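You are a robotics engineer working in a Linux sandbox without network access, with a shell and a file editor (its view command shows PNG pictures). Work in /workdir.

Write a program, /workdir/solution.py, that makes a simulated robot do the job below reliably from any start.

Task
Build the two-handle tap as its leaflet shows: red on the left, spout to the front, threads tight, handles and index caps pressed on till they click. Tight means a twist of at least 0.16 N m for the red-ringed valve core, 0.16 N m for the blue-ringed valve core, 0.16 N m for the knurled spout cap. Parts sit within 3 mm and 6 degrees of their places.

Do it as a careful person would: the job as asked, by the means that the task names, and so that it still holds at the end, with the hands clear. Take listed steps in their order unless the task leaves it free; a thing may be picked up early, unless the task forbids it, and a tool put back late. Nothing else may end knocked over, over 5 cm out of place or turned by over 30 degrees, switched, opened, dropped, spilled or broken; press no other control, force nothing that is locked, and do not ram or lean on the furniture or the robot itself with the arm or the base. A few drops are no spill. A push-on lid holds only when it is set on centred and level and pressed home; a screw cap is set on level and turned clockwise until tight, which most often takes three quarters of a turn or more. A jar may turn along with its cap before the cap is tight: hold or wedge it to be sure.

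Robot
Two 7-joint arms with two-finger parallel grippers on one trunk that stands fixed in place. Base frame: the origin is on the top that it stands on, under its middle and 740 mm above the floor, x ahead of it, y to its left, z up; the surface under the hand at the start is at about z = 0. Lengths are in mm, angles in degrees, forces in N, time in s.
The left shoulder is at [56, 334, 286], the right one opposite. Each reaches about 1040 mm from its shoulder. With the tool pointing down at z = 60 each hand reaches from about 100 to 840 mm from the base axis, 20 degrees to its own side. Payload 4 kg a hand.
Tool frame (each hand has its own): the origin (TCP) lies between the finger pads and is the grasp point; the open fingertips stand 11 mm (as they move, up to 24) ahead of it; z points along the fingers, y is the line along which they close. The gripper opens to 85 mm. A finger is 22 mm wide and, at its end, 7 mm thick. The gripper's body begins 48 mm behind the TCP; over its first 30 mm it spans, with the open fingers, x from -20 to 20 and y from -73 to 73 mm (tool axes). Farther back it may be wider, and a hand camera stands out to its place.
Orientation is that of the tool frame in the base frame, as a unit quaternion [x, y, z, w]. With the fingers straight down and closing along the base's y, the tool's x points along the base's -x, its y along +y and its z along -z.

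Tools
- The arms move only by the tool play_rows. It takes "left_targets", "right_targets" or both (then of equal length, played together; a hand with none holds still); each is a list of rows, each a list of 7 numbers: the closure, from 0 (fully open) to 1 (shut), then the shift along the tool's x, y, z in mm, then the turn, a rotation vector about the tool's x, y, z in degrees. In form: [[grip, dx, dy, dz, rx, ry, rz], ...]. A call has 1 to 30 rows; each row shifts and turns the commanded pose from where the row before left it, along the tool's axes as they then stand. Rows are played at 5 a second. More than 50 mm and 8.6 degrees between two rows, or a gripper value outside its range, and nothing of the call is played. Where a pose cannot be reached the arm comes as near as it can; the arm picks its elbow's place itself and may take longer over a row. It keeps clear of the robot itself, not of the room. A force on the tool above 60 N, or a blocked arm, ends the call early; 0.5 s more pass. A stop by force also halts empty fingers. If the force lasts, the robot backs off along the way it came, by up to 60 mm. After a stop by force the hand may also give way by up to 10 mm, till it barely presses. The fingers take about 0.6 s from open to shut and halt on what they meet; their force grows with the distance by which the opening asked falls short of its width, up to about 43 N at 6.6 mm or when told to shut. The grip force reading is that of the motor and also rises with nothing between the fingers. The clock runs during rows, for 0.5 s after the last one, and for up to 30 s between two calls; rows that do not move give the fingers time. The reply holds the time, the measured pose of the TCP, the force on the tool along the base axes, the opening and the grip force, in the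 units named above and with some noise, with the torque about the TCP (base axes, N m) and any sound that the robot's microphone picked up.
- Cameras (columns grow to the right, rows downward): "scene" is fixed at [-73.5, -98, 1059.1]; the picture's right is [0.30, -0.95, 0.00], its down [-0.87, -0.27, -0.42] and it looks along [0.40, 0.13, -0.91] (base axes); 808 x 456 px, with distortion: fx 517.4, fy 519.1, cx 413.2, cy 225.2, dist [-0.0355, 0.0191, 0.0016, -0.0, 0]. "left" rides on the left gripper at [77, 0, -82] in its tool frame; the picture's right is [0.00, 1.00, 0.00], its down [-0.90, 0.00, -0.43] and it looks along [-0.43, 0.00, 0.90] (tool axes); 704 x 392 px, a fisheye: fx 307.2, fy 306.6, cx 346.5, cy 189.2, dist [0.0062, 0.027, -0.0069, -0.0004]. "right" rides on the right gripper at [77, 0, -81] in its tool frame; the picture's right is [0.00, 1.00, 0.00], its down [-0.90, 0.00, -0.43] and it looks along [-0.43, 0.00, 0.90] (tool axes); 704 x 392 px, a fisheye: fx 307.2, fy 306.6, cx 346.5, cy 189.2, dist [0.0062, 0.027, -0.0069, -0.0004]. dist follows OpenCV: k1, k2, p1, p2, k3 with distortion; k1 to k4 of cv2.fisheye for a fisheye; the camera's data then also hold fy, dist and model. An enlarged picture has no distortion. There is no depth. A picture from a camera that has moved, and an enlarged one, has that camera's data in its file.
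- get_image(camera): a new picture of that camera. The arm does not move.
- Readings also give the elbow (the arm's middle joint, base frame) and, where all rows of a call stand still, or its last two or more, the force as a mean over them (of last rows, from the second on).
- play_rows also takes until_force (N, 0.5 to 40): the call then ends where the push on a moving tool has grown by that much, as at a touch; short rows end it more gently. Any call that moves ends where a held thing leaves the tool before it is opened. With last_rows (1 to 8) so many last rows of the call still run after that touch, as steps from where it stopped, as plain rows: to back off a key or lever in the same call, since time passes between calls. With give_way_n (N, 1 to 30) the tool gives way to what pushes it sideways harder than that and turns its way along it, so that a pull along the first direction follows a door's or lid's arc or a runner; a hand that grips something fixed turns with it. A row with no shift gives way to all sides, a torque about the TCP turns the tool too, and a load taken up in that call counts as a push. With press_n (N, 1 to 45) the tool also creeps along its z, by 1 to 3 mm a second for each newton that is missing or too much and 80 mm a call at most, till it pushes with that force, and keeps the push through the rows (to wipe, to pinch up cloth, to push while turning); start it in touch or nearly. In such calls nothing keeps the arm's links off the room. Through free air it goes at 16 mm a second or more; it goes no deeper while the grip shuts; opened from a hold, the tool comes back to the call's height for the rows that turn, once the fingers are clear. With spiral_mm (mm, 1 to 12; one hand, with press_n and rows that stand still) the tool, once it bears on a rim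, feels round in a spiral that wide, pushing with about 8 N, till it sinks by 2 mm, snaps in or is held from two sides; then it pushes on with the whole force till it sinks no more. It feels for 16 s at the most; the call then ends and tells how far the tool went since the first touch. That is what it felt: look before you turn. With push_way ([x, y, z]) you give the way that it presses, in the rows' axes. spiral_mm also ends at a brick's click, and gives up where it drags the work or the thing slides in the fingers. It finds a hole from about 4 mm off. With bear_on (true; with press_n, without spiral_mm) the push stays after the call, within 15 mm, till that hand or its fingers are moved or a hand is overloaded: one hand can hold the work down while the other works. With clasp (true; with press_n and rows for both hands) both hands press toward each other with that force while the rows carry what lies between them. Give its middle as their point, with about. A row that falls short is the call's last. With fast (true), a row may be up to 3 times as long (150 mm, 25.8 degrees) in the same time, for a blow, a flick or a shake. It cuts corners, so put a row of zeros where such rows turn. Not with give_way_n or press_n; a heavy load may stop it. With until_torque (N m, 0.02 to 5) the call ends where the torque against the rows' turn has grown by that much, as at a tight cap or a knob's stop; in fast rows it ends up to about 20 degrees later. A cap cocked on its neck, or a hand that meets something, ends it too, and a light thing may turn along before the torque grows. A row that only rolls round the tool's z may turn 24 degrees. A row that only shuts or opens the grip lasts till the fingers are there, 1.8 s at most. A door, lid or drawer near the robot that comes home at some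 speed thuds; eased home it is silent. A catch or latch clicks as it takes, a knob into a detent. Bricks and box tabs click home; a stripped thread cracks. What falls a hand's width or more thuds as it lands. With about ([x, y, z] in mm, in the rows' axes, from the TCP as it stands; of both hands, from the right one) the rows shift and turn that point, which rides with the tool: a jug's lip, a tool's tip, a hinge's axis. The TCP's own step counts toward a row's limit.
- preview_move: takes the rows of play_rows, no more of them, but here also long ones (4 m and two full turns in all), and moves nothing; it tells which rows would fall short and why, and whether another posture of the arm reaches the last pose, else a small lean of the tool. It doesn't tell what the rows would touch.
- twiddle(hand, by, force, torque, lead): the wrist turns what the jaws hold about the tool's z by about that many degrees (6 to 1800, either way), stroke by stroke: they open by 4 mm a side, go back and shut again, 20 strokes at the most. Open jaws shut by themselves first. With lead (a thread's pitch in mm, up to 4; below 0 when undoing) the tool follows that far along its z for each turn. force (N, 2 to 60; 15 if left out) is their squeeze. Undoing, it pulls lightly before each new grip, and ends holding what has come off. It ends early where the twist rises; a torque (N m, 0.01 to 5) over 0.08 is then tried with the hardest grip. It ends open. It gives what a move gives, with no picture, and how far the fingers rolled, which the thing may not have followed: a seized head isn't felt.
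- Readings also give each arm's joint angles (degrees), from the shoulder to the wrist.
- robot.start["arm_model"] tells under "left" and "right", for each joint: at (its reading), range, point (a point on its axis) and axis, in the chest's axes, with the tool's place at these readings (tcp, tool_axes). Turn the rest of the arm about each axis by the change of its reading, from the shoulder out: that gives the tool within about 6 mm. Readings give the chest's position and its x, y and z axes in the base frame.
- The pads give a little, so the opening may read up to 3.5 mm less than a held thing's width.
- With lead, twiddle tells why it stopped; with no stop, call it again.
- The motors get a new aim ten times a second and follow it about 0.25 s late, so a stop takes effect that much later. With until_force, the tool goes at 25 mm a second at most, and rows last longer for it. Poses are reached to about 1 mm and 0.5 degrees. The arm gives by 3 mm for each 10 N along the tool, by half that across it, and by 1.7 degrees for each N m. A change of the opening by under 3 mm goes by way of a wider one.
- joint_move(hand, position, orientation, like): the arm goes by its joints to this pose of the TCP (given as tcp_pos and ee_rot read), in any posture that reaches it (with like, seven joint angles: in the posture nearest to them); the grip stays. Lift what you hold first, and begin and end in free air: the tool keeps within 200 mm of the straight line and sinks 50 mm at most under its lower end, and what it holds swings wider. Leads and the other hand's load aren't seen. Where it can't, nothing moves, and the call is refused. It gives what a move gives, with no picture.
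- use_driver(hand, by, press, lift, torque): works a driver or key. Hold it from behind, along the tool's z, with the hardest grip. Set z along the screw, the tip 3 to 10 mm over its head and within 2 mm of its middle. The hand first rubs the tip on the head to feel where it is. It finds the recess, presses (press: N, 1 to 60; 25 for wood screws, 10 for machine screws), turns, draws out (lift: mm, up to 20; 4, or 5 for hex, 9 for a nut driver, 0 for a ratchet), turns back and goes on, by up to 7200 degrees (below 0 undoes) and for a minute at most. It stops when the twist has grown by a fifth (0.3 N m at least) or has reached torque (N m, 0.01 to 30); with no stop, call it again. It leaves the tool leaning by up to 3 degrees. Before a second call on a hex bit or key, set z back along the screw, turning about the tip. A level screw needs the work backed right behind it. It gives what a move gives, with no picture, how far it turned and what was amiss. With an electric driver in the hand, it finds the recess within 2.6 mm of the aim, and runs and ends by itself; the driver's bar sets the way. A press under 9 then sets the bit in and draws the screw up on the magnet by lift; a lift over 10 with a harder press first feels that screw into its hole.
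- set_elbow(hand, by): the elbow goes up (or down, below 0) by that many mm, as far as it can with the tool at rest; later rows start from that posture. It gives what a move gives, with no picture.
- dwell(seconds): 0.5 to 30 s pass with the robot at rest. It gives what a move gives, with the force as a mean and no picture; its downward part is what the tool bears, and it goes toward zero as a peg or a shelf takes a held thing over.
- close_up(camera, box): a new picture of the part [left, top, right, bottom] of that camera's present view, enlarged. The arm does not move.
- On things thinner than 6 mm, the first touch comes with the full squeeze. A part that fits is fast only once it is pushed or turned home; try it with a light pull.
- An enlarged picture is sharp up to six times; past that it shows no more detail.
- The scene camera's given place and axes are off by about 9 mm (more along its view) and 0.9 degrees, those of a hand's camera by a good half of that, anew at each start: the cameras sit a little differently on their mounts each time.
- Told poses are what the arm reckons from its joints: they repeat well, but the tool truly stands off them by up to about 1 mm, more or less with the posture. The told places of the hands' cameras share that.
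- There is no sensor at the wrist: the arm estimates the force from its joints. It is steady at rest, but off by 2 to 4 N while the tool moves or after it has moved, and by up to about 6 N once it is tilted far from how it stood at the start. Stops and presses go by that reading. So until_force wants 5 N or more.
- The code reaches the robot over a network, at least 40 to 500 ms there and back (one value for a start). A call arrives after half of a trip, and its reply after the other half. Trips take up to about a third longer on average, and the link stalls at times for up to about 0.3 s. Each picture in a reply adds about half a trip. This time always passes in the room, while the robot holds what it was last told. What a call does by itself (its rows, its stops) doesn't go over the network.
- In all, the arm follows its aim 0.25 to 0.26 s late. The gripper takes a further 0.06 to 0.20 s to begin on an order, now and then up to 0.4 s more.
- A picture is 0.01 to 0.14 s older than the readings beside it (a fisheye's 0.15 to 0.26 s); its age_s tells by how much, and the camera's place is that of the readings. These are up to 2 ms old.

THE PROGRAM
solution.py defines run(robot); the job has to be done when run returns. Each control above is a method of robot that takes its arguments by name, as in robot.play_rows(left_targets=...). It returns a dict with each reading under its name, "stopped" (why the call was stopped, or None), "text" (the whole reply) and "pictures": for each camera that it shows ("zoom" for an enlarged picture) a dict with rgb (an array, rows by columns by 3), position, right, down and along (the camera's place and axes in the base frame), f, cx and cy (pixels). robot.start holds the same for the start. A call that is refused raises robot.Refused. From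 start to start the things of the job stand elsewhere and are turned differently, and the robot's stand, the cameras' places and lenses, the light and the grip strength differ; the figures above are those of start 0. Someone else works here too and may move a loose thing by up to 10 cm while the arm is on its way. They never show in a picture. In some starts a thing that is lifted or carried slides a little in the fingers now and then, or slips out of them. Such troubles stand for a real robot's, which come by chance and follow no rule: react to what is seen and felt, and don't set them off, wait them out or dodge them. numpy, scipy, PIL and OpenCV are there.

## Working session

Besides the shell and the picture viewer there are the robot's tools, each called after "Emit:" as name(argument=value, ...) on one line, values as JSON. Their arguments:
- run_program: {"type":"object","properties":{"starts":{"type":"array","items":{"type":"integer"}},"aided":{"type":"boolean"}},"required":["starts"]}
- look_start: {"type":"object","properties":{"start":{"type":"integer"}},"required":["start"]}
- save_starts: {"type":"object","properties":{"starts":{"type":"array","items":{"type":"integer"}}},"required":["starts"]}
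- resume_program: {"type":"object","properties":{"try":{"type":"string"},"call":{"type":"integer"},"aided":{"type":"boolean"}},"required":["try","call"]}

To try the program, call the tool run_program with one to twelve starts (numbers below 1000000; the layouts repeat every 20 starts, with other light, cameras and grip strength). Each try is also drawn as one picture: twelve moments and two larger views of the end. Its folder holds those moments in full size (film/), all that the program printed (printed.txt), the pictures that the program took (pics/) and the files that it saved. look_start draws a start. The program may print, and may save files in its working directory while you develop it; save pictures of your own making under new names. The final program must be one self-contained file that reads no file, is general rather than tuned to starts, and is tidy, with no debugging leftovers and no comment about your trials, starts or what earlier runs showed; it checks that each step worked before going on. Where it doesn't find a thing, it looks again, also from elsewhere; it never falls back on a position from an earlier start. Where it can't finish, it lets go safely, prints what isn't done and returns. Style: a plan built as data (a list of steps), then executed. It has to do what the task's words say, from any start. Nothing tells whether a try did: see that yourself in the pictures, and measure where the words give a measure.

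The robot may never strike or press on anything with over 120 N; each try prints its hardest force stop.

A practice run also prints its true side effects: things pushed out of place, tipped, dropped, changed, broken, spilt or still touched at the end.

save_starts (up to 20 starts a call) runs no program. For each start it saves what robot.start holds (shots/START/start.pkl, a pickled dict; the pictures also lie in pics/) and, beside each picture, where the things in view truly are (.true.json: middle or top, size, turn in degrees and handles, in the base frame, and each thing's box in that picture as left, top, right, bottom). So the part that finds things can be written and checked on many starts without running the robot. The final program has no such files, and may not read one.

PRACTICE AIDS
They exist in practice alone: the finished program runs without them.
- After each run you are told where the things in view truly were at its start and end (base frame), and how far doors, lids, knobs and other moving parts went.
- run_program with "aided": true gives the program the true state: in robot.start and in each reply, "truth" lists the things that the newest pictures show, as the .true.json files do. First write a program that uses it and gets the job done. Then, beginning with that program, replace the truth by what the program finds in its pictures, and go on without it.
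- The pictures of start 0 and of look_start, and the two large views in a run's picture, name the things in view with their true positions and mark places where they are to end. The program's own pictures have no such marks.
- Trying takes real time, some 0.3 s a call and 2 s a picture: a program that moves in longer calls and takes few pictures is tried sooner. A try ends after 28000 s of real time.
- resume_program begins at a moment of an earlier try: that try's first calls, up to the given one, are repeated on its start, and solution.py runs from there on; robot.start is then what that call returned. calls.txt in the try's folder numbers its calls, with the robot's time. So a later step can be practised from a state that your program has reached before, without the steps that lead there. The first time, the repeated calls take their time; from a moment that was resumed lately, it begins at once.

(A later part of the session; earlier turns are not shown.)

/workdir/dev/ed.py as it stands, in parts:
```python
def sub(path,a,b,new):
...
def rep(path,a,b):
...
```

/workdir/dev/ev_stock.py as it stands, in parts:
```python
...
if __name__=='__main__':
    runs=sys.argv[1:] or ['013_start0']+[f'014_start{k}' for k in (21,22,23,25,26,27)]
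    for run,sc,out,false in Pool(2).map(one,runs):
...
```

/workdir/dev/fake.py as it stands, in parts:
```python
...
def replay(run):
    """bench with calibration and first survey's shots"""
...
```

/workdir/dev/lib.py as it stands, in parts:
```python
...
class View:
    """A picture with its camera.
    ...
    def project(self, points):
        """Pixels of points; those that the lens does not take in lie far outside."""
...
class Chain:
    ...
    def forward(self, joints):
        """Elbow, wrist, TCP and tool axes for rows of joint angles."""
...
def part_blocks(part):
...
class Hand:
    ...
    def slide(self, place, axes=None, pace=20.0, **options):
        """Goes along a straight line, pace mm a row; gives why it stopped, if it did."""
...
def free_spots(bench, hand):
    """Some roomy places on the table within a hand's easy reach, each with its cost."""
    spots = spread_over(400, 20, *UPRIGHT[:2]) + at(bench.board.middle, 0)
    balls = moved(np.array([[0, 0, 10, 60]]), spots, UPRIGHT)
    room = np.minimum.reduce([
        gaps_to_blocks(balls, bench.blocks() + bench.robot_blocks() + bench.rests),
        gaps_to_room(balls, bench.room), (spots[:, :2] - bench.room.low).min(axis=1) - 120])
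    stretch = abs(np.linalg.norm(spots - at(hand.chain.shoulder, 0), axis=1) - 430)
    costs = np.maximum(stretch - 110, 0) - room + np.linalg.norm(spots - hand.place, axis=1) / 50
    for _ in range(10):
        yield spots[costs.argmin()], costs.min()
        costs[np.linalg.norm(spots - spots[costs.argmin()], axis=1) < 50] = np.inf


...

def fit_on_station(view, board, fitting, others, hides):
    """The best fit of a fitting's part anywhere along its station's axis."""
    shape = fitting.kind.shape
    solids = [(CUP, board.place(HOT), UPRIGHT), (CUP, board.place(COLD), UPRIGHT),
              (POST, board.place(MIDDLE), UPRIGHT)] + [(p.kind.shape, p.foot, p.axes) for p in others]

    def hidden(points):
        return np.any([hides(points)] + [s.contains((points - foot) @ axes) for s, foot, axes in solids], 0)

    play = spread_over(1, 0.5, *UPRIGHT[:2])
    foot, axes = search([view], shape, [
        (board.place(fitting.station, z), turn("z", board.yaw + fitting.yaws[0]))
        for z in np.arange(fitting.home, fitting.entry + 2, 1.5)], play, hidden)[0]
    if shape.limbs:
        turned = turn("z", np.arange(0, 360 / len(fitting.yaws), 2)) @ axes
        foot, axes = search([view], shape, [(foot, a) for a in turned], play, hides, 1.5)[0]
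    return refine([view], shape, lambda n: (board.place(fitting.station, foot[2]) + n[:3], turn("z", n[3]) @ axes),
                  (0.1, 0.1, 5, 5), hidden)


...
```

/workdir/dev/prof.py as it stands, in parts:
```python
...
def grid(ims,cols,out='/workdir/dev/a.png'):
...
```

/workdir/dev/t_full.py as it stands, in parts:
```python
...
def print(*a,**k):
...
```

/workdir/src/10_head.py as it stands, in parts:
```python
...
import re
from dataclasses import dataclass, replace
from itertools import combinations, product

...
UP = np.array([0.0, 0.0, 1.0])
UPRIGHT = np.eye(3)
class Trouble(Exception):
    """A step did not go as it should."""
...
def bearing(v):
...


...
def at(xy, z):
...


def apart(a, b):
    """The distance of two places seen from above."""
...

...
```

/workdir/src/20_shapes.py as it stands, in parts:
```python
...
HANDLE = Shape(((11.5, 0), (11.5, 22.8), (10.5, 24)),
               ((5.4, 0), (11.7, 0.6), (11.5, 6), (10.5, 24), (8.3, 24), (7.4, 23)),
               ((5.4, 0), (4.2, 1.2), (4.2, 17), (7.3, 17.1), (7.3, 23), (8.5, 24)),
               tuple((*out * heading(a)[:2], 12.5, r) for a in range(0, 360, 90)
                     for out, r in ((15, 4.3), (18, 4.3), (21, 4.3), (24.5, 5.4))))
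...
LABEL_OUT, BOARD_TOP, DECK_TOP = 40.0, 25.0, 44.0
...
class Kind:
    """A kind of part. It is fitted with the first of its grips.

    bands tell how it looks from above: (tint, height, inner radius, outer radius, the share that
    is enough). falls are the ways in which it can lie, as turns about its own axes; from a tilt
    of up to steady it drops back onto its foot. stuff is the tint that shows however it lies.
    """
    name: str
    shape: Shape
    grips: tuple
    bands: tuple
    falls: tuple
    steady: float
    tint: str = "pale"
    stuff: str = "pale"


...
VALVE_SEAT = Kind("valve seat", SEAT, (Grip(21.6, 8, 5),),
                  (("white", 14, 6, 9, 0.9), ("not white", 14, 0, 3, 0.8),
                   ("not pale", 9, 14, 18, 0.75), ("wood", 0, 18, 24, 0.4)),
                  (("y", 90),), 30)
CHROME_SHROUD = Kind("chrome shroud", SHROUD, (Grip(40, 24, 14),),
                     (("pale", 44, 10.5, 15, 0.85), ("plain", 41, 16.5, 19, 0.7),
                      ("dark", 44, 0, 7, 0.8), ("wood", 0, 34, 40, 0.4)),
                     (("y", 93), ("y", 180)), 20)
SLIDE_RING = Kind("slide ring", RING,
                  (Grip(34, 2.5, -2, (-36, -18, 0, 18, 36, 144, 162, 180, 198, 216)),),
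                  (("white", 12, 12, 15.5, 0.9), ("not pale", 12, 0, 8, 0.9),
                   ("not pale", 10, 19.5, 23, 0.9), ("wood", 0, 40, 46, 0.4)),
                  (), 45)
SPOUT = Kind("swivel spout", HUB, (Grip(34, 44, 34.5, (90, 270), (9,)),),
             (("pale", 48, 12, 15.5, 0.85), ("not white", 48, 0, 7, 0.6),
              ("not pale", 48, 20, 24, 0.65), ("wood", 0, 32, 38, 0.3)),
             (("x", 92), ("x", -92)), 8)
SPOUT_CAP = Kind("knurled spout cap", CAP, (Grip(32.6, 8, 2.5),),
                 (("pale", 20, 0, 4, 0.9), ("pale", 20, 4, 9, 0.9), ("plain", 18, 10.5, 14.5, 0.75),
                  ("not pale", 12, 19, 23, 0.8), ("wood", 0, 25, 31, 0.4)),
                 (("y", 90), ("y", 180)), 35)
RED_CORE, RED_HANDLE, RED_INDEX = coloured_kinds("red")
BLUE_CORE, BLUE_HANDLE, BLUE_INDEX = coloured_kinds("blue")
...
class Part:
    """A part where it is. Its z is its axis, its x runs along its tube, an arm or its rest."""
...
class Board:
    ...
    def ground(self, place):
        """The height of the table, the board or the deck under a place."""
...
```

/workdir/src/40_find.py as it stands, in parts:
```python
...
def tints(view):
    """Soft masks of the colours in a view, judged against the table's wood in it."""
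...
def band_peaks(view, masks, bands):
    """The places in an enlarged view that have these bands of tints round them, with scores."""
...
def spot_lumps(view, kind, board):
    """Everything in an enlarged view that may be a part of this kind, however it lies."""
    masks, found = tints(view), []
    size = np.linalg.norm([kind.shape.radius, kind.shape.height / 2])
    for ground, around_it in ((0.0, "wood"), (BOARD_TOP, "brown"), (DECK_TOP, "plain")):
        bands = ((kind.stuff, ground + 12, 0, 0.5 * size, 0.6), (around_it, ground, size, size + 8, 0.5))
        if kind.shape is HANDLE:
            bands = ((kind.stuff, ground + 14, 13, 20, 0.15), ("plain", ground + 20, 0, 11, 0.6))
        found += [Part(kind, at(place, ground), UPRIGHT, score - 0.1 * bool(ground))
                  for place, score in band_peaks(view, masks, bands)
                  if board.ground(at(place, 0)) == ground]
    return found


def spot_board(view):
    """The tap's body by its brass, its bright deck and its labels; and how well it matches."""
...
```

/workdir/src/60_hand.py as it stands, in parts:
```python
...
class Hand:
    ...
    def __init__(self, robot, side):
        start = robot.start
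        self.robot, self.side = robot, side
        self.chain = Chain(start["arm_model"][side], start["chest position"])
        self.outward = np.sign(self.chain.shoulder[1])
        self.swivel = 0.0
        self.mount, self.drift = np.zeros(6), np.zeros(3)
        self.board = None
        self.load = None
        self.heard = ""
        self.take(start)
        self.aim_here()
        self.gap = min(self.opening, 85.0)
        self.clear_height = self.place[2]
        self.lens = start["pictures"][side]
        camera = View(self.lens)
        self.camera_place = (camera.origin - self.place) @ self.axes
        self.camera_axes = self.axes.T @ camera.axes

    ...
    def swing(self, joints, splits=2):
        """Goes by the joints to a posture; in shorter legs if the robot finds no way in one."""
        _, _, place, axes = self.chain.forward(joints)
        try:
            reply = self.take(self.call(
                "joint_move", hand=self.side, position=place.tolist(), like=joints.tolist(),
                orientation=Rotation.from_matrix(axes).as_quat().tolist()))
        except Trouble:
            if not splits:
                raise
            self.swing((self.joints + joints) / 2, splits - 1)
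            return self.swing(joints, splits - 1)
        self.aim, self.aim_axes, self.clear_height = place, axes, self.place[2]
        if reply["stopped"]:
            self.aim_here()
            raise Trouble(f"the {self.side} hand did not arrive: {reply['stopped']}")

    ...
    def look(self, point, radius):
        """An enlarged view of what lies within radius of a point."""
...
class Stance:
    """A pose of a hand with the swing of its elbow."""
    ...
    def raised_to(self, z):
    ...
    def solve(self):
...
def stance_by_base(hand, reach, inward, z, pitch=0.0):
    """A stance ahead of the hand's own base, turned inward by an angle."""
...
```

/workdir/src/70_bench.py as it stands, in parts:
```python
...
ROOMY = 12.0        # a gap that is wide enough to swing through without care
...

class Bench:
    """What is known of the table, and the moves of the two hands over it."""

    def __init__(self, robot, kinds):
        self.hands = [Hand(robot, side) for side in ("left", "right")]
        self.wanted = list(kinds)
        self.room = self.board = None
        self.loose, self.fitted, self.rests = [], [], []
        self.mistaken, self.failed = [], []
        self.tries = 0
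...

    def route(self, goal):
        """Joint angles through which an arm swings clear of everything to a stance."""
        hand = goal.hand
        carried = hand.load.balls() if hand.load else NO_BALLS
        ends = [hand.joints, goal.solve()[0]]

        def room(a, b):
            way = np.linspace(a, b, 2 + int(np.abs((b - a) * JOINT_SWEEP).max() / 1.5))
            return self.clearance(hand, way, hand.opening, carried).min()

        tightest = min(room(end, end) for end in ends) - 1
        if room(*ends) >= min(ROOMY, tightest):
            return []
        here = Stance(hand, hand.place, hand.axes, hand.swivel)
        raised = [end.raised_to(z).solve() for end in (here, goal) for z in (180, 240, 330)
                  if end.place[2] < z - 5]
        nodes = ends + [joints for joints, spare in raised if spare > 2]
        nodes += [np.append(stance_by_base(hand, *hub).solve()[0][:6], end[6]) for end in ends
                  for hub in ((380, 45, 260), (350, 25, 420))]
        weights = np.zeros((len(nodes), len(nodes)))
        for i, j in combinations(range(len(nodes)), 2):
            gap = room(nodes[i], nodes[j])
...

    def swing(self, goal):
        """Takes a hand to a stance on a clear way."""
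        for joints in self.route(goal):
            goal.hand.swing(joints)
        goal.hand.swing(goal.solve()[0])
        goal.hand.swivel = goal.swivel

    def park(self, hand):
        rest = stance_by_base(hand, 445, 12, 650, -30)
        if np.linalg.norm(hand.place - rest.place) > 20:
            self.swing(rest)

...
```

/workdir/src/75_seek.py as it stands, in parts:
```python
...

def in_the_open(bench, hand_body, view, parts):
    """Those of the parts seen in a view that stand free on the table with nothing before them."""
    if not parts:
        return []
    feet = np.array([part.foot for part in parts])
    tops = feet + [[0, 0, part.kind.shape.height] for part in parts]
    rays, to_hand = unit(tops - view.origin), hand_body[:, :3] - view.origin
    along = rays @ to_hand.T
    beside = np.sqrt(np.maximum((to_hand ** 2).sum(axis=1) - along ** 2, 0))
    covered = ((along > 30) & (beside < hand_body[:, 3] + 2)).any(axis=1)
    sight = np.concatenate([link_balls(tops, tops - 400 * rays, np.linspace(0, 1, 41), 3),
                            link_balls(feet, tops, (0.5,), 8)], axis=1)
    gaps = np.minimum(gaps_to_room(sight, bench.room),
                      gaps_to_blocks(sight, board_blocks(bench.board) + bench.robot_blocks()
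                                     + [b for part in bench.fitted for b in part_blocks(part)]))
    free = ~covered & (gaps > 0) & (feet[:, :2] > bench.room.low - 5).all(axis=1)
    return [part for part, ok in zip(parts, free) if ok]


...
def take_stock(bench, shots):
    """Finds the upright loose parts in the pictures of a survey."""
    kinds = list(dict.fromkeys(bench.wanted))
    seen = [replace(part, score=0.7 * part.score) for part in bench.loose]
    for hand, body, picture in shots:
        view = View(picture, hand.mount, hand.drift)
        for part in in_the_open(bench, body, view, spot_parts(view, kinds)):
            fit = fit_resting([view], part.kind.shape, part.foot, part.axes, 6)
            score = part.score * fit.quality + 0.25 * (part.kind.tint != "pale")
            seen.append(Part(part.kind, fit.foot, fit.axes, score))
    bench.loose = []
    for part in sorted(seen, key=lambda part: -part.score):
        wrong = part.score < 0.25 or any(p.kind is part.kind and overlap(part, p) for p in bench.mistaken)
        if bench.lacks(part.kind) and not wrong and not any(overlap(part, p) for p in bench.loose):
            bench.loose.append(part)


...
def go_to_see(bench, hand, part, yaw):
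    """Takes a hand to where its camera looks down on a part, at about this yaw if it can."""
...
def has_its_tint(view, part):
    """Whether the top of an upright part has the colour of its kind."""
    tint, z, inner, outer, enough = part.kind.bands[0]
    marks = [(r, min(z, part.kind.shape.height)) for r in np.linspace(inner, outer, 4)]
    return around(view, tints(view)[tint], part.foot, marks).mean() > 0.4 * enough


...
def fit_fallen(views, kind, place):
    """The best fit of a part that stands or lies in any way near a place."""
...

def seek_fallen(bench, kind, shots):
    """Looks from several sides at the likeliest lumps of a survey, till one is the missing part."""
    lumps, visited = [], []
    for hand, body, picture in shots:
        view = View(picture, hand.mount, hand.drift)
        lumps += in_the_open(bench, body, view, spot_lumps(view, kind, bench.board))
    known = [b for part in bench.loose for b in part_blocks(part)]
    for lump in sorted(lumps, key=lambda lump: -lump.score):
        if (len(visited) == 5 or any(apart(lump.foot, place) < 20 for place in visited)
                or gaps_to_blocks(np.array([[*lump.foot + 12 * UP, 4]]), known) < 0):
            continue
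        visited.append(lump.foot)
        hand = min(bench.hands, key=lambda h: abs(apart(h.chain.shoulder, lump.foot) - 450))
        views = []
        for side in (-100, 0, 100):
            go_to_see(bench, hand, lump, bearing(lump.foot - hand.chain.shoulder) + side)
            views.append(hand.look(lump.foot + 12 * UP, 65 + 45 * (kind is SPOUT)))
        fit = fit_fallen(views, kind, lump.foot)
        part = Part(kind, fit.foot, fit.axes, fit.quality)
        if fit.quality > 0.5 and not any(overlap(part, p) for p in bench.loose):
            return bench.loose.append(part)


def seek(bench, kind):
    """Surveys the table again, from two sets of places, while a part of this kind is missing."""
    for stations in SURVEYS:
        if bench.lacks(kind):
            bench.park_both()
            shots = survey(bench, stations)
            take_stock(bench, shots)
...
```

View /workdir/dev/a.png

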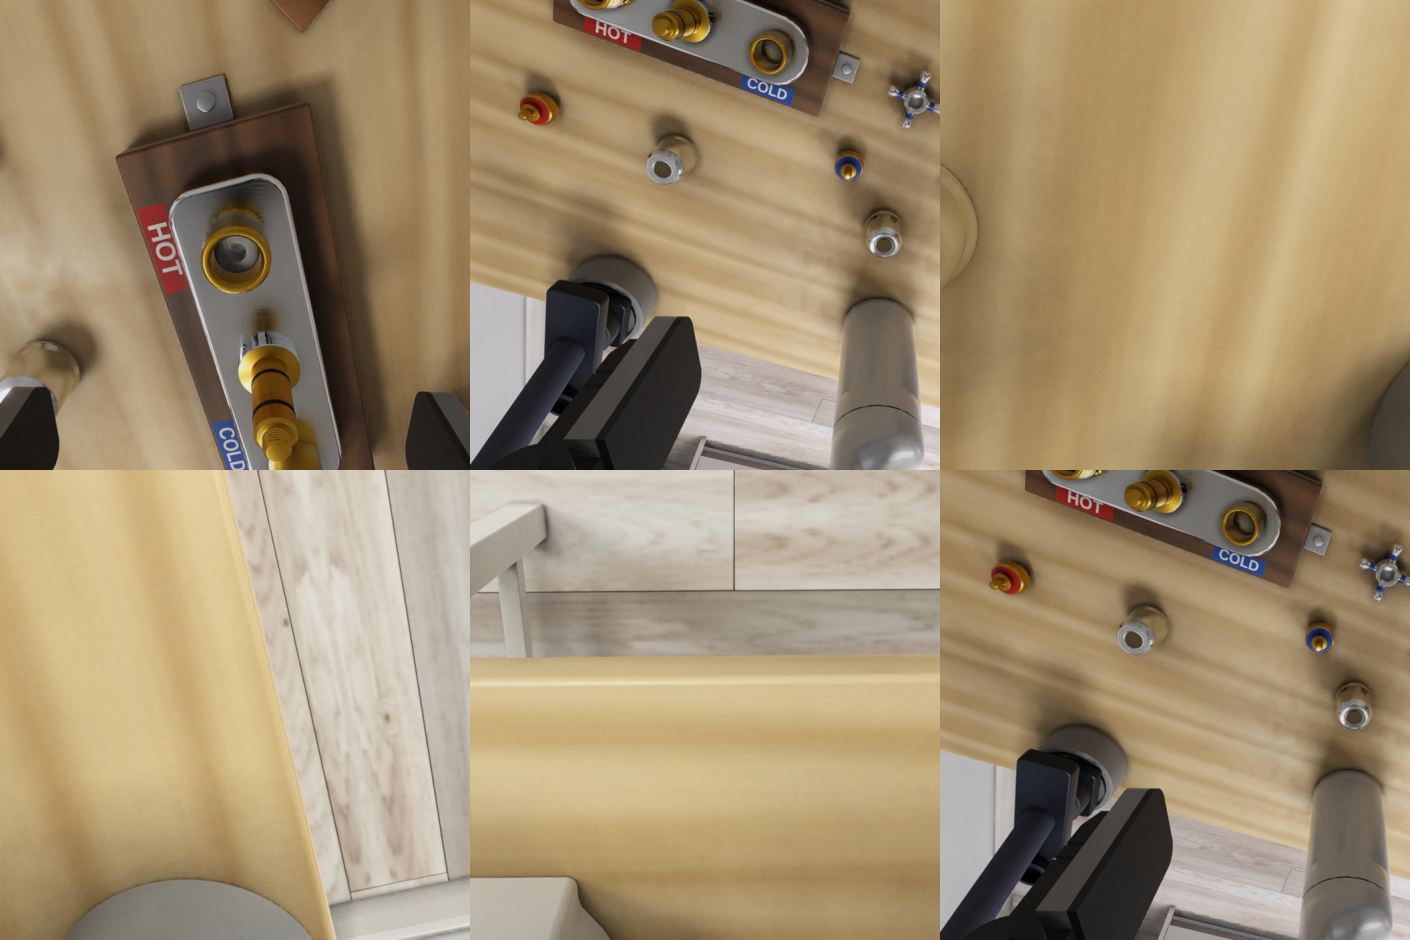

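```bash
cd /workdir && python - <<'E'
import sys; sys.path.insert(0,'dev')
from ed import *
rep('src/20_shapes.py','    tint: str = "pale"\n','    tint: str = "plain"\n')
rep('src/75_seek.py','(part.kind.tint != "pale")','(part.kind.tint != "plain")')
rep('src/75_seek.py','    tint, z, inner, outer, enough = part.kind.bands[0]','    _, z, inner, outer, enough = part.kind.bands[0]')
rep('src/75_seek.py','tints(view)[tint], part.foot','tints(view)[part.kind.tint], part.foot')
sub('src/40_find.py','    for ground, around_it in','    return found\n\n\ndef spot_board','''    for ground, beneath in ((0.0, "wood"), (BOARD_TOP, "brown"), (DECK_TOP, "plain")):
        bands = [(kind.stuff, ground + 12, 0, 0.5 * size, 0.5)]
        if kind.shape is HANDLE:
            bands = [(kind.stuff, ground + 14, 13, 20, 0.15), ("plain", ground + 20, 0, 11, 0.6)]
        bands += [("not " + kind.stuff, ground + 10, size + 2, size + 9, 0.9),
                  (beneath, ground, size + 2, size + 9, 0.3 if ground else 0.65)]
        found += [Part(kind, at(place, ground), UPRIGHT, score - 0.1 * bool(ground))
                  for place, score in band_peaks(view, masks, bands)
                  if board.ground(at(place, 0)) == ground]
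''')
rep('src/75_seek.py','def in_the_open(bench, hand_body, view, parts):','def in_the_open(bench, hand_body, view, parts, known=()):')
rep('src/75_seek.py','''+ [b for part in bench.fitted for b in part_blocks(part)]))''','''+ [b for part in (*bench.fitted, *known) for b in part_blocks(part)]))''')
rep('src/75_seek.py','bench.room.low - 5)','bench.room.low)')
sub('src/75_seek.py','def seek_fallen','def seek(','''def seek_fallen(bench, kind, shots):
    """Looks from several sides at the likeliest lumps of a survey, till one is the missing part."""
    lumps, visited = [], []
    for hand, body, picture in shots:
        view = View(picture, hand.mount, hand.drift)
        lumps += in_the_open(bench, body, view, spot_lumps(view, kind, bench.board), bench.loose)
    for lump in sorted(lumps, key=lambda lump: -lump.score):
        if len(visited) == 4 or any(apart(lump.foot, place) < 20 for place in visited):
            continue
        visited.append(lump.foot)
        views = []
        for hand in sorted(bench.hands, key=lambda h: abs(apart(h.chain.shoulder, lump.foot) - 400)):
            for side in () if views else (-100, 0, 100):
                with suppress(Trouble):
                    go_to_see(bench, hand, lump, bearing(lump.foot - hand.chain.shoulder) + side)
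                    views.append(hand.look(lump.foot + 12 * UP, 65 + 45 * (kind is SPOUT)))
        fit = fit_fallen(views, kind, lump.foot) if views else None
        if fit and fit.quality > 0.5:
            return bench.loose.append(Part(kind, fit.foot, fit.axes, fit.quality))


''')
rep('src/10_head.py','from dataclasses','from contextlib import suppress\nfrom dataclasses')
rep('src/10_head.py','import combinations, product','import product')
sub('src/70_bench.py','        here = Stance(hand','    def swing(self, goal)','''        nodes = np.array(ends + hand.trail[-8:] + waypoints(goal)
                         + waypoints(Stance(hand, hand.place, hand.axes, hand.swivel)))
        lengths, checked = 20 + np.abs(nodes[:, None] - nodes).max(axis=2), set()
        while True:
            _, onward = dijkstra(lengths, indices=1, return_predecessors=True)
            if onward[0] < 0:
                raise Trouble(f"the {hand.side} hand has no clear way")
            way = [0]
            while way[-1] != 1:
                way.append(onward[way[-1]])
            legs = {frozenset(leg) for leg in zip(way, way[1:])} - checked
            if not legs:
                return nodes[way[1:-1]]
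            checked |= legs
            for i, j in legs:
                gap = room(nodes[i], nodes[j])
                clear = gap >= min(1, tightest) - leeway
                lengths[[i, j], [j, i]] += 20 * max(ROOMY - gap, 0) if clear else np.inf

''')
rep('src/70_bench.py','def route(self, goal):','def route(self, goal, leeway):')
rep('src/70_bench.py','''    def swing(self, goal):
        """Takes a hand to a stance on a clear way."""
        for joints in self.route(goal):''','''    def swing(self, goal, leeway=0.0):
        """Takes a hand to a stance on a clear way, using up at most leeway of the margins."""
        for joints in self.route(goal, leeway):''')
rep('src/70_bench.py','self.swing(rest)','self.swing(rest, leeway=3)')
rep('src/70_bench.py','''class Bench:
''','''def waypoints(stance):
    """Postures through which an arm may come to a stance or leave it."""
    hand, wrist = stance.hand, stance.solve()[0][6]
    hubs = [stance_by_base(hand, *hub) for hub in ((380, 45, 260), (350, 25, 420))]
    points = [np.append(hub.solve()[0][:6], wrist) for hub in hubs]
    for z, share in product((0, 180, 240, 330), (0, 0.3, 0.7)):
        place = stance.place + share * at(hubs[0].place - stance.place, 0)
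        joints, spare = replace(stance, place=place).raised_to(z).solve()
        if spare > 2 and (z > place[2] + 5 or share and not z):
            points.append(joints)
    return points


class Bench:
''')
rep('src/60_hand.py','''        _, _, place, axes = self.chain.forward(joints)
        try:''','''        _, _, place, axes = self.chain.forward(joints)
        self.trail.append(self.joints)
        try:''')
rep('src/60_hand.py','''        self.swivel = 0.0
''','''        self.swivel, self.trail = 0.0, []
''')
E
dev/build.sh dev/log.py dev/t_full.py
python - <<'E'
import sys,time; sys.path.insert(0,'/workdir/dev')
from sets import *
for run in ['013_start0']+[f'014_start{k}' for k in (21,22,23,25,26,27)]:
    b,shots,s=replay(run);take_stock(b,shots);full=list(b.loose)
    out=[]
    for kind in (VALVE_SEAT,RED_CORE,CHROME_SHROUD,SLIDE_RING,SPOUT,SPOUT_CAP,RED_HANDLE,BLUE_INDEX):
        me=[p for p in full if p.kind is kind][0];known=[p for p in full if p is not me];L=[]
        for hand, body, picture in shots:
            view = View(picture, hand.mount, hand.drift)
            L+=in_the_open(b, body, view, spot_lumps(view, kind, b.board), known)
        vis=[]
        for l in sorted(L,key=lambda l:-l.score):
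            if not any(apart(l.foot,v.foot)<20 for v in vis): vis.append(l)
        out.append(kind.name.split()[-1]+':'+' '.join(('*' if apart(l.foot,me.foot)<22 else '%d,%d,%d='%tuple(l.foot))+'%.1f'%l.score for l in vis[:3]))
    print(run,' | '.join(out))
E
```

```text
013_start0 seat:*1.0 177,-25,0=1.0 148,-379,0=1.0 | core:*1.0 | shroud:*1.0 445,195,0=1.0 218,84,0=1.0 | ring:215,85,0=1.0 178,-25,0=1.0 148,-381,0=1.0 | spout:218,84,0=1.0 194,223,0=1.0 356,-138,0=1.0 | cap:*1.0 215,85,0=1.0 148,-381,0=1.0 | handle:*0.9 334,42,44=0.8 334,95,44=0.4 | cap:*1.0 326,-95,44=0.9 324,-61,44=0.8
014_start21 seat:*1.0 217,87,0=1.0 125,-8,0=1.0 | core:*1.0 | shroud:*1.0 347,232,0=1.0 355,-139,0=1.0 | ring:217,87,0=1.0 126,-8,0=1.0 122,-102,0=1.0 | spout:356,-137,0=1.0 245,19,0=1.0 217,-29,0=1.0 | cap:*1.0 217,87,0=1.0 127,-8,0=0.9 | handle:*0.9 334,42,44=0.8 335,95,44=0.5 | cap:*1.0 325,-96,44=0.8
014_start22 seat:*1.0 213,35,0=1.0 160,-373,0=1.0 | core:*1.0 353,-144,44=0.6 | shroud:423,87,0=1.0 109,-230,0=1.0 354,-240,0=1.0 | ring:127,-106,0=1.0 215,35,0=1.0 50,-125,0=1.0 | spout:232,-93,0=1.0 355,-238,0=1.0 108,-230,0=1.0 | cap:*1.0 127,-106,0=1.0 220,-16,0=1.0 | handle:*0.9 336,-52,44=0.8 333,-3,44=0.8 | cap:*1.0 326,-182,44=0.7
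014_start23 seat:*1.0 75,-261,0=1.0 84,-74,0=1.0 | core:*1.0 230,-74,44=0.8 276,-101,44=0.8 | shroud:159,30,0=1.0 *1.0 259,212,0=1.0 | ring:75,-259,0=1.0 84,-74,0=1.0 34,-56,0=1.0 | spout:158,31,0=1.0 256,-188,0=1.0 276,133,0=1.0 | cap:*1.0 77,-258,0=1.0 35,-56,0=1.0 | handle:*0.9 242,-4,44=0.8 239,40,44=0.8 | cap:*1.0 226,-146,44=0.9 225,-110,44=0.8
014_start25 seat:*1.0 110,-226,0=1.0 144,-224,0=1.0 | core:*1.0 | shroud:*1.0 157,117,0=1.0 405,296,0=1.0 | ring:111,-227,0=1.0 77,-16,0=1.0 31,-269,0=0.9 | spout:306,-88,0=1.0 505,335,0=1.0 292,-137,0=1.0 | cap:*1.0 112,-227,0=1.0 31,-267,0=0.9 | handle:*0.9 285,90,44=0.8 286,140,44=0.8 | cap:*1.0 273,0,44=0.9 277,-49,44=0.8
014_start26 seat:217,38,0=1.0 *1.0 127,-56,0=1.0 | core:*1.0 | shroud:190,-62,0=1.0 *1.0 420,139,0=1.0 | ring:216,38,0=1.0 129,-55,0=1.0 36,-264,0=1.0 | spout:355,-188,0=1.0 449,-53,0=1.0 166,251,0=1.0 | cap:*1.0 216,39,0=1.0 129,-55,0=1.0 | handle:*0.9 333,-5,44=0.8 335,48,44=0.7 | cap:*1.0
014_start27 seat:216,28,0=1.0 *1.0 216,-12,0=1.0 | core:*1.0 352,-142,44=0.6 | shroud:*1.0 444,53,0=1.0 107,-230,0=1.0 | ring:216,30,0=1.0 215,-11,0=1.0 125,-106,0=1.0 | spout:272,107,0=1.0 107,-230,0=1.0 356,-239,0=1.0 | cap:*1.0 217,30,0=1.0 215,-11,0=1.0 | handle:*0.9 336,-49,44=0.8 333,-2,44=0.8 | cap:*1.0 326,-181,44=0.8
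```

Emit:
run_program(starts=[26], aided=true)

```text
start 26: the program ran to its end; ended at 1536 s after 561 calls; force stops 0; side effects: none; picture: runs/018_start26/film.png
truly, at the start (base frame, mm): valve seat middle [165.0, 252.0, 7.0], turned -171.0 degrees; chrome shroud middle [207.0, -45.0, 22.0], turned 27.0 degrees; valve seat middle [448.0, -52.0, 7.0], turned -49.0 degrees; chrome shroud middle [202.0, -284.0, 22.0], turned 176.0 degrees; slide ring middle [421.0, 139.0, 10.0], turned -56.0 degrees; swivel spout middle [454.0, -207.0, 40.0], turned -3.0 degrees; red-ringed valve core middle [214.0, 88.0, 23.0], turned 106.0 degrees; red-ringed cross handle middle [459.0, 261.0, 12.0], turned -86.0 degrees; red index cap middle [238.0, 202.0, 8.0], turned -128.0 degrees; blue-ringed valve core middle [265.0, -221.0, 23.0], turned -60.0 degrees; blue-ringed cross handle middle [353.0, -261.0, 12.0], turned -90.0 degrees; blue index cap middle [272.0, -340.0, 8.0], turned -84.0 degrees; knurled spout cap middle [568.0, 231.0, 10.0], turned -146.0 degrees; ring rest middle [421.0, 139.0, 4.0], turned -56.0 degrees; two-handle tap leaflet middle [615.0, -56.0, 133.0], turned -94.0 degrees
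truly, at the end (base frame, mm): valve seat middle [356.0, -122.0, 51.0], turned 167.0 degrees; chrome shroud middle [356.0, 22.0, 66.0], turned 12.0 degrees; valve seat middle [354.0, 22.0, 51.0], turned -55.0 degrees; chrome shroud middle [356.0, -121.0, 66.0], turned 163.0 degrees; slide ring middle [355.0, -50.0, 55.0], turned -136.0 degrees; swivel spout middle [295.0, -49.0, 95.0], turned -90.0 degrees; red-ringed valve core middle [355.0, 22.0, 81.0], turned 83.0 degrees; red-ringed cross handle middle [355.0, 22.0, 102.0], turned -90.0 degrees; red index cap middle [355.0, 22.0, 117.0], turned -153.0 degrees; blue-ringed valve core middle [355.0, -122.0, 81.0], turned -34.0 degrees; blue-ringed cross handle middle [355.0, -122.0, 102.0], turned 0.0 degrees; blue index cap middle [355.0, -122.0, 117.0], turned -50.0 degrees; knurled spout cap middle [355.0, -50.0, 115.0], turned 151.0 degrees
put a seat into the right cup: the right hand did not arrive: stopped (right hand): the held thing left the tool; the commanded po
put on the right shroud: the chrome shroud is not where it was
put on the spout: the swivel spout is not seen in its place
screw on the spout cap: the knurled spout cap is not rightly between the fingers
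press on the blue handle: the blue-ringed cross handle is not seen in its place
press on the blue handle: the blue-ringed cross handle does not click home
press on the blue handle: the blue-ringed cross handle is not seen in its place
press on the blue handle: the blue-ringed cross handle does not click home
press on the blue handle: the blue-ringed cross handle is not seen in its place
press on the blue handle: the blue-ringed cross handle does not click home
see that the spout is still to the front: the spout is not seen on its post
see that the spout is still to the front: the spout is not seen on its post
see that the spout is still to the front: the spout is not seen on its post
see that the spout is still to the front: the spout is not seen on its post
see that the spout is still to the front: the spout is not seen on its post
The tap is built.
```

```bash
cd /workdir; grep  "=====\|!!!\|fit_on_st\|tint\|fit_fallen\|SLID\|MOVED\|lower\|twiddle\|heard\|look_closely\|fit_held\|set_down" runs/018_start26/log.txt | sed 's/ cpu[0-9.]*//; s/Trouble while trying to [^:]*://; s/fit_on_station/ST/; s/look_closely [^[]*/LC /; s/force=25 torque=0.4 lead=1.5//' | cut -c1-135 | head -150
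```

```text
===== find the tap's body and its parts
===== put a seat into the left cup
   LC [448.8,-51.9,0] yaw-1 tilt0 s0.70 q0.89
   LC [448.4,-52.3,0] yaw-0 tilt0 s0.70 q0.92
   fit_held d[0.1,0.1,-0.1] lean0.3 q0.86
   lower foot z66.6
   ST valve seat [354.8,21.6,43.2] yaw-0 tilt0.0 q0.75 dz-0.8
===== put a seat into the right cup
   LC [165.2,252.5,0] yaw1 tilt0 s0.72 q0.92
   LC [165.7,252.1,0] yaw1 tilt0 s0.72 q0.93
   fit_held d[-0.3,0.2,0.1] lean0.3 q0.89
   MOVED valve seat -> [135.0, 190.0, 7.0] yaw -173.0 tilt 0
   set_down valve seat [135.2,190.1,0] yaw0 tilt0 s1.00
   LC [135.1,190.0,0] yaw3 tilt0 s1.00 q0.94
   LC [135.6,190.0,0] yaw5 tilt0 s1.00 q0.90
  #86 jm r > t205 p[144.6,185.9,140.4] F[0.4,1.2,-0.8] T0.0 o0.0 q[80,38,-1,84,1,58,-65] heard: thud stopped: the held thing left the t
!!!!!  the right hand did not arrive: stopped (right hand): the held thing left the tool; the commanded pose is now the measured one
   ST valve seat [355.8,-122.3,62.0] yaw-0 tilt0.0 q0.22 dz18.0
   LC [135.7,188.9,0] yaw-14 tilt0 s0.83 q0.93
   LC [135.1,189.1,0] yaw-14 tilt0 s0.83 q0.92
   fit_held d[-0.1,0.1,0.1] lean0.2 q0.90
   lower foot z65.5
   ST valve seat [355.4,-122.3,42.8] yaw-0 tilt0.0 q0.90 dz-1.2
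===== screw in the red core
   LC [215.1,87.5,0] yaw-7 tilt0 s0.97 q0.79
   LC [214.9,87.6,0] yaw7 tilt0 s0.97 q0.73
   fit_held d[0.2,-0.1,0.1] lean0.1 q0.79
   lower foot z62.7
  #134 twiddle r by=1500  > t372 p[354.8,21.8,97.1] F[0.7,2.0,-1.0] T-0.04 o45.2 fingers rolled: 900.0 strokes: 6
  #135 twiddle r by=1500  > t408 p[355.4,22.0,96.9] F[-0.9,2.0,-0.9] T-0.12 o45.2 fingers rolled: 181.0 strokes: 4 stopped: the twist a
  #137 twiddle r by=90  > t422 p[355.2,21.9,98.8] F[0,1.1,-1.2] T-0.02 o45.2 fingers rolled: 2.0 strokes: 2 stopped: the twist at the w
   ST red-ringed valve core [355.5,21.7,58.5] yaw5 tilt0.0 q0.70 dz0.5
===== screw in the blue core
   LC [265.9,-220.8,0] yaw12 tilt0 s1.09 q0.79
   LC [265.7,-221.7,0] yaw-7 tilt0 s1.09 q0.79
   fit_held d[-1.4,0.1,1.1] lean0.8 q0.86
   MOVED blue-ringed valve core -> [197.0, 71.0, 23.0] yaw -7.0 tilt 0
   set_down blue-ringed valve core [196.8,70.2,0] yaw65 tilt0 s1.00
   LC [197.7,70.8,0] yaw59 tilt0 s1.00 q0.82
   LC [197.7,70.8,0] yaw53 tilt0 s1.00 q0.81
   fit_held d[-0.2,0.2,0.4] lean0.3 q0.90
   lower foot z61.9
  #170 twiddle r by=1500  > t549 p[355.1,-122.6,97.0] F[-0.6,0.5,-0.1] T0.06 o45.2 fingers rolled: 910.0 strokes: 6
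  #171 twiddle r by=1500  > t576 p[355.2,-122.7,96.4] F[0.2,-0.1,-1.0] T0.06 o45.2 fingers rolled: 143.0 strokes: 3 stopped: the twist 
  #173 twiddle r by=90  > t590 p[355.2,-122.5,98.6] F[0.2,0.7,-1.1] T0.04 o45.2 fingers rolled: 1.0 strokes: 2 stopped: the twist at th
   ST blue-ringed valve core [355.4,-122.4,58.0] yaw-0 tilt0.0 q0.82 dz0.0
===== put on the left shroud
   LC [206.9,-45.3,0] yaw0 tilt0 s0.63 q0.82
   LC [207.1,-45.7,0] yaw-0 tilt0 s0.63 q0.78
   fit_held d[-0.5,0.1,0.1] lean0.7 q0.87
   lower foot z43.8
   ST chrome shroud [356.0,21.6,44.2] yaw-0 tilt0.0 q0.67 dz0.2
===== put on the right shroud
   LC [202.2,-283.9,0] yaw-4 tilt0 s0.60 q0.88
   MOVED chrome shroud -> [207.0, -209.0, 22.0] yaw 176.0 tilt 0
   ! LC 
!!!!!  the chrome shroud is not where it was
   ST chrome shroud [355.5,-122.4,45.7] yaw4 tilt0.0 q0.17 dz1.7
   LC [206.3,-208.7,0] yaw-1 tilt0 s0.71 q0.91
   LC [207.2,-208.9,0] yaw0 tilt0 s0.71 q0.75
   fit_held d[-0.1,0.1,0.1] lean0.0 q0.73
   MOVED chrome shroud -> [194.0, -31.0, 22.0] yaw -167.0 tilt 0
   set_down chrome shroud [195.0,-30.6,0] yaw15 tilt0 s1.00
   LC [195.0,-30.8,0] yaw-0 tilt0 s1.00 q0.85
   LC [194.9,-30.9,0] yaw-0 tilt0 s1.00 q0.76
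   fit_held d[-0.3,0.2,0.1] lean0.3 q0.76
   lower foot z44.1
   ST chrome shroud [355.7,-122.1,43.6] yaw-0 tilt0.0 q0.73 dz-0.4
===== put on the slide ring
   LC [420.9,139.8,7.0] yaw34 tilt0 s1.00 q0.84
   LC [420.7,139.8,7.0] yaw27 tilt0 s1.00 q0.86
   fit_held d[-0.1,-0.1,0.3] lean0.1 q0.86
   lower foot z54.3
   ST slide ring [355.0,-49.4,50.0] yaw1 tilt0.0 q0.59 dz-2.0
===== put on the spout
   LC [458.5,-146.9,0] yaw-93 tilt0 s0.59 q0.53
   LC [458.6,-146.8,0] yaw-94 tilt0 s0.59 q0.20
   fit_held d[-1.1,-0.1,0.4] lean1.1 q0.81
   lower foot z56.6
   ST swivel spout [354.8,-49.2,56.7] yaw180 tilt0.0 q0.44 dz-0.3
!!!!!  the swivel spout is not seen in its place
   ST swivel spout [354.9,-49.3,56.3] yaw178 tilt0.0 q0.50 dz-0.7
===== turn the spout to the front
   ST swivel spout [355.5,-49.4,57.8] yaw180 tilt0.0 q0.53 dz0.8
===== screw on the spout cap
   LC [568.8,231.9,0] yaw-1 tilt0 s0.77 q0.83
   LC [568.3,231.7,0] yaw2 tilt0 s0.77 q0.78
!!!!!  the knurled spout cap is not rightly between the fingers
   MOVED knurled spout cap -> [550.0, 245.0, 10.0] yaw -171.0 tilt 0
   ST knurled spout cap [355.2,-49.3,105.7] yaw0 tilt0.0 q0.28 dz0.7
   LC [549.4,245.8,0] yaw-0 tilt0 s0.81 q0.86
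   LC [549.4,245.8,0] yaw1 tilt0 s0.81 q0.75
   SLID knurled spout cap [-0.4  0.1 18.6] tilt 1 exp [-0.1 -0.  15.9]
   fit_held d[-0.4,-0.1,4.1] lean0.6 q0.70
   lower foot z110.1
  #334 twiddle l by=1500  > t985 p[355.1,-49.8,134.1] F[-0.9,-2.9,-1.0] T0.06 o48.4 fingers rolled: 920.0 strokes: 6
  #335 twiddle l by=1500  > t1050 p[355.1,-49.3,131.8] F[-1.4,-1.6,-0.2] T-0.01 o48.4 fingers rolled: 502.0 strokes: 6 stopped: the twi
  #337 twiddle l by=90  > t1064 p[355.5,-49.4,133.4] F[-0.6,-0.6,0.6] T-0.03 o48.8 fingers rolled: 2.0 strokes: 2 stopped: the twist at
   ST knurled spout cap [355.4,-49.8,104.4] yaw0 tilt0.0 q0.74 dz-0.6
===== press on the red handle
   LC [458.6,262.3,0] yaw4 tilt0 s0.74 q0.70
   LC [458.2,262.1,0] yaw4 tilt0 s0.74 q0.65
   fit_held d[-0.5,-0.1,0.1] lean0.2 q0.76
   lower foot z90.7
  #355 rows l 8x[1.0,0,0,0] press_n=25 > t1095 p[355.3,22.5,116.3] F[-7.6,3.5,24.0] T0.09 o31.1 heard: snap
   ST red-ringed cross handle [355.0,22.6,90.5] yaw0 tilt0.0 q0.55 dz0.5
===== press on the blue handle
   LC [352.6,-261.4,0] yaw-1 tilt0 s0.70 q0.66
   LC [353.0,-261.2,0] yaw-0 tilt0 s0.70 q0.59
   fit_held d[0.3,0.1,0.3] lean0.1 q0.78
  #374 rows r 7x[1.0,0,0,2.8] until_force=8 > t1131 p[355.4,-122.4,116.8] F[1.5,0.3,1.0] T0.14 o31.1 heard: snap
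   lower foot z89.8
   ST blue-ringed cross handle [355.3,-122.3,91.9] yaw-0 tilt0.0 q0.44 dz1.9
!!!!!  the blue-ringed cross handle is not seen in its place
   ST blue-ringed cross handle [355.1,-122.4,90.2] yaw0 tilt0.0 q0.58 dz0.2
   lower foot z90.2
   SLID blue-ringed cross handle [-0.1 -0.5  8.9] tilt -1 exp [-0.2 -0.  14.9]
!!!!!  the blue-ringed cross handle does not click home
  #392 rows r 5x[1.0,0.2,0,-18.3] until_force=20 > t1166 p[355.7,-121.6,193.4] F[0.3,1.3,-2.5] T0.11 o30.8 heard: pop
   fit_held d[-0.2,0.1,-5.6] lean0.5 q0.75
   MOVED blue-ringed cross handle -> [397.0, -289.0, 12.0] yaw -115.0 tilt 0
   set_down blue-ringed cross handle [396.6,-290.1,0] yaw-25 tilt0 s1.00
   LC [396.6,-289.6,0] yaw-25 tilt0 s1.00 q0.67
   LC [396.5,-289.5,0] yaw-25 tilt0 s1.00 q0.61
   fit_held d[0,0.2,0.4] lean0.2 q0.77
  #412 rows r 7x[1.0,0,0,2.9] until_force=8 > t1206 p[355.2,-122.2,116.6] F[0.6,1.5,3.3] T0.19 o31.1 heard: snap
   lower foot z89.7
   ST blue-ringed cross handle [355.3,-122.4,92.0] yaw-0 tilt0.0 q0.45 dz2.0
!!!!!  the blue-ringed cross handle is not seen in its place
   ST blue-ringed cross handle [355.4,-122.4,89.8] yaw-0 tilt0.0 q0.66 dz-0.2
   lower foot z89.8
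   SLID blue-ringed cross handle [-0.  -0.5  9.2] tilt -0 exp [-0.  -0.  15.5]
!!!!!  the blue-ringed cross handle does not click home
  #430 rows r 5x[1.0,0.1,0,-18.3] until_force=20 > t1244 p[355.7,-121.9,193.5] F[0.9,0.1,-1.6] T-0.09 o30.8 heard: pop
   fit_held d[-0.3,0.1,-6.2] lean0.5 q0.76
   set_down blue-ringed cross handle [396.2,-290.4,0] yaw-25 tilt0 s1.00
   LC [396.4,-290.0,0] yaw-25 tilt0 s1.00 q0.68
   LC [396.4,-289.8,0] yaw-25 tilt0 s1.00 q0.61
   fit_held d[-0.1,0.1,0] lean0.1 q0.77
  #450 rows r 7x[1.0,0,0,2.9] until_force=8 > t1283 p[355.3,-122.4,116.5] F[0,2.0,1.6] T0.12 o31.1 heard: snap
   lower foot z89.9
   ST blue-ringed cross handle [355.3,-122.4,94.0] yaw0 tilt0.0 q0.37 dz4.0
!!!!!  the blue-ringed cross handle is not seen in its place
   ST blue-ringed cross handle [355.4,-122.1,89.9] yaw-0 tilt0.0 q0.60 dz-0.1
   lower foot z89.9
   SLID blue-ringed cross handle [-0.4  0.1  9.1] tilt -1 exp [ 0.2 -0.  15.1]
!!!!!  the blue-ringed cross handle does not click home
  #468 rows r 5x[1.0,0,-0.2,-18.3] until_force=20 > t1322 p[356.0,-121.1,193.5] F[1.7,0.7,-3.1] T0.05 o30.8 heard: pop
   fit_held d[-0.7,0,-5.7] lean0.6 q0.77
   SLID blue-ringed cross handle [  4.5 -11.7  36. ] tilt -0 exp [-0.4  0.   9.4]
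```

```bash
cd /workdir
grep "choose_grasp" runs/018_start26/log.txt | sed -n '3,6p;11,14p;17,22p' | cut -c1-150; sed -n '/#38[4-9] /p;/#39[01] /p' runs/018_start26/log.txt | cut -c1-170
python - <<'E'
import sys,time; sys.path.insert(0,'/workdir/dev')
from sets import *
b,shots,s=replay('014_start26');ims=[]
for hand, body, picture in shots:
    view = View(picture, hand.mount, hand.drift)
    L=[l for l in in_the_open(b, body, view, spot_lumps(view, VALVE_SEAT, b.board)) if apart(l.foot,(217,38))<10 or apart(l.foot,(127,-56))<10]
    if L:
        im=view.rgb[...,::-1].copy();m=(tints(view)['pale']*255).astype(np.uint8)[...,None].repeat(3,2)
        for l in L:
            for x in (im,m): cv2.circle(x,tuple(view.project(l.foot+12*UP).astype(int)),30,(0,0,255),1)
        ims+=[cv2.resize(x,(500,500)) for x in (im,m)]
grid(ims[:4],2)
E
```

```text
   choose_grasp right [166.7,252.9,26.9] yaw28 pitch15 sw0 cost20 gap39.6 pinch[3.0,0,18.8] cpu0.1
   choose_grasp right [167.1,252.6,26.9] yaw1 pitch15 sw0 cost20 gap39.6 pinch[3.0,0,18.8] cpu0.1
   choose_grasp right [135.2,190.1,28.9] yaw15 pitch-0 sw0 cost-8 gap39.6 pinch[0,0,20.9] cpu0.0
   choose_grasp right [135.1,190.0,28.9] yaw18 pitch-0 sw0 cost-8 gap39.6 pinch[0,0,20.9] cpu0.0
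   choose_grasp right [266.9,-222.2,27.2] yaw-40 pitch15 sw0 cost15 gap48.5 pinch[0,0,9.5] cpu0.2
   choose_grasp right [268.0,-222.2,27.2] yaw-33 pitch15 sw0 cost15 gap48.5 pinch[0,0,9.5] cpu0.0
   choose_grasp right [196.8,70.2,36.5] yaw35 pitch-0 sw0 cost-18 gap48.5 pinch[0,0,18.5] cpu0.1
   choose_grasp right [197.7,70.8,36.5] yaw29 pitch-0 sw0 cost-18 gap48.5 pinch[0,0,18.5] cpu0.0
   choose_grasp right [204.4,-285.2,31.6] yaw-19 pitch25 sw0 cost20 gap58 pinch[0,0,8.4] cpu0.4
   choose_grasp right [205.5,-285.1,31.6] yaw-19 pitch25 sw0 cost20 gap58 pinch[0,0,8.4] cpu0.0
   choose_grasp right [207.5,-207.6,32.1] yaw40 pitch15 sw0 cost15 gap58 pinch[0,0,8.4] cpu0.2
   choose_grasp right [207.9,-207.2,32.1] yaw44 pitch15 sw0 cost15 gap58 pinch[0,0,8.4] cpu0.0
   choose_grasp right [195.0,-30.6,36.4] yaw60 pitch-0 sw0 cost-18 gap58 pinch[0,0,12.4] cpu0.1
   choose_grasp right [195.0,-30.8,36.4] yaw60 pitch-0 sw0 cost-18 gap58 pinch[0,0,12.4] cpu0.0
  #384 jm r > t1148 p[355.6,-122.2,209.6] F[1.7,0.5,-0.3] T0.15 o50.4 q[35,14,0,110,0,56,11]
  #385 rows r 19x[0.4,0,0,4.9] until_force=9 > t1152 p[355.2,-122.4,116.3] F[0.9,0.2,1.4] T0.07 o50.4
  #386 rows r 1x[1.0,0,0,0] > t1153 p[355.3,-122.3,117.1] F[2.8,1.5,1.0] T-0.01 o31.1
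  #387 rows r 1x[1.0,0,0,1.2] until_force=8 > t1154 p[355.3,-122.3,117.1] F[2.0,1.1,3.1] T0.02 o31.1
  #388 rows r 8x[1.0,0,0,0] press_n=25 > t1156 p[355.3,-122.3,117.0] F[-2.7,-2.6,24.2] T-0.04 o31.1
  #389 rows r 8x[1.0,0,0,0] press_n=40 > t1159 p[355.4,-122.3,110.9] F[-6.9,-4.5,39.5] T0.1 o31.1
  #390 rows r 1x[1.0,0,0,-1.0] > t1160 p[355.4,-122.2,110.9] F[-5.0,-2.9,36.1] T0.12 o31.1
  #391 rows r 6x[1.0,0,0,-1.0] until_force=6 > t1162 p[355.4,-122.2,110.9] F[-3.9,-3.0,25.2] T0.17 o31.1
```

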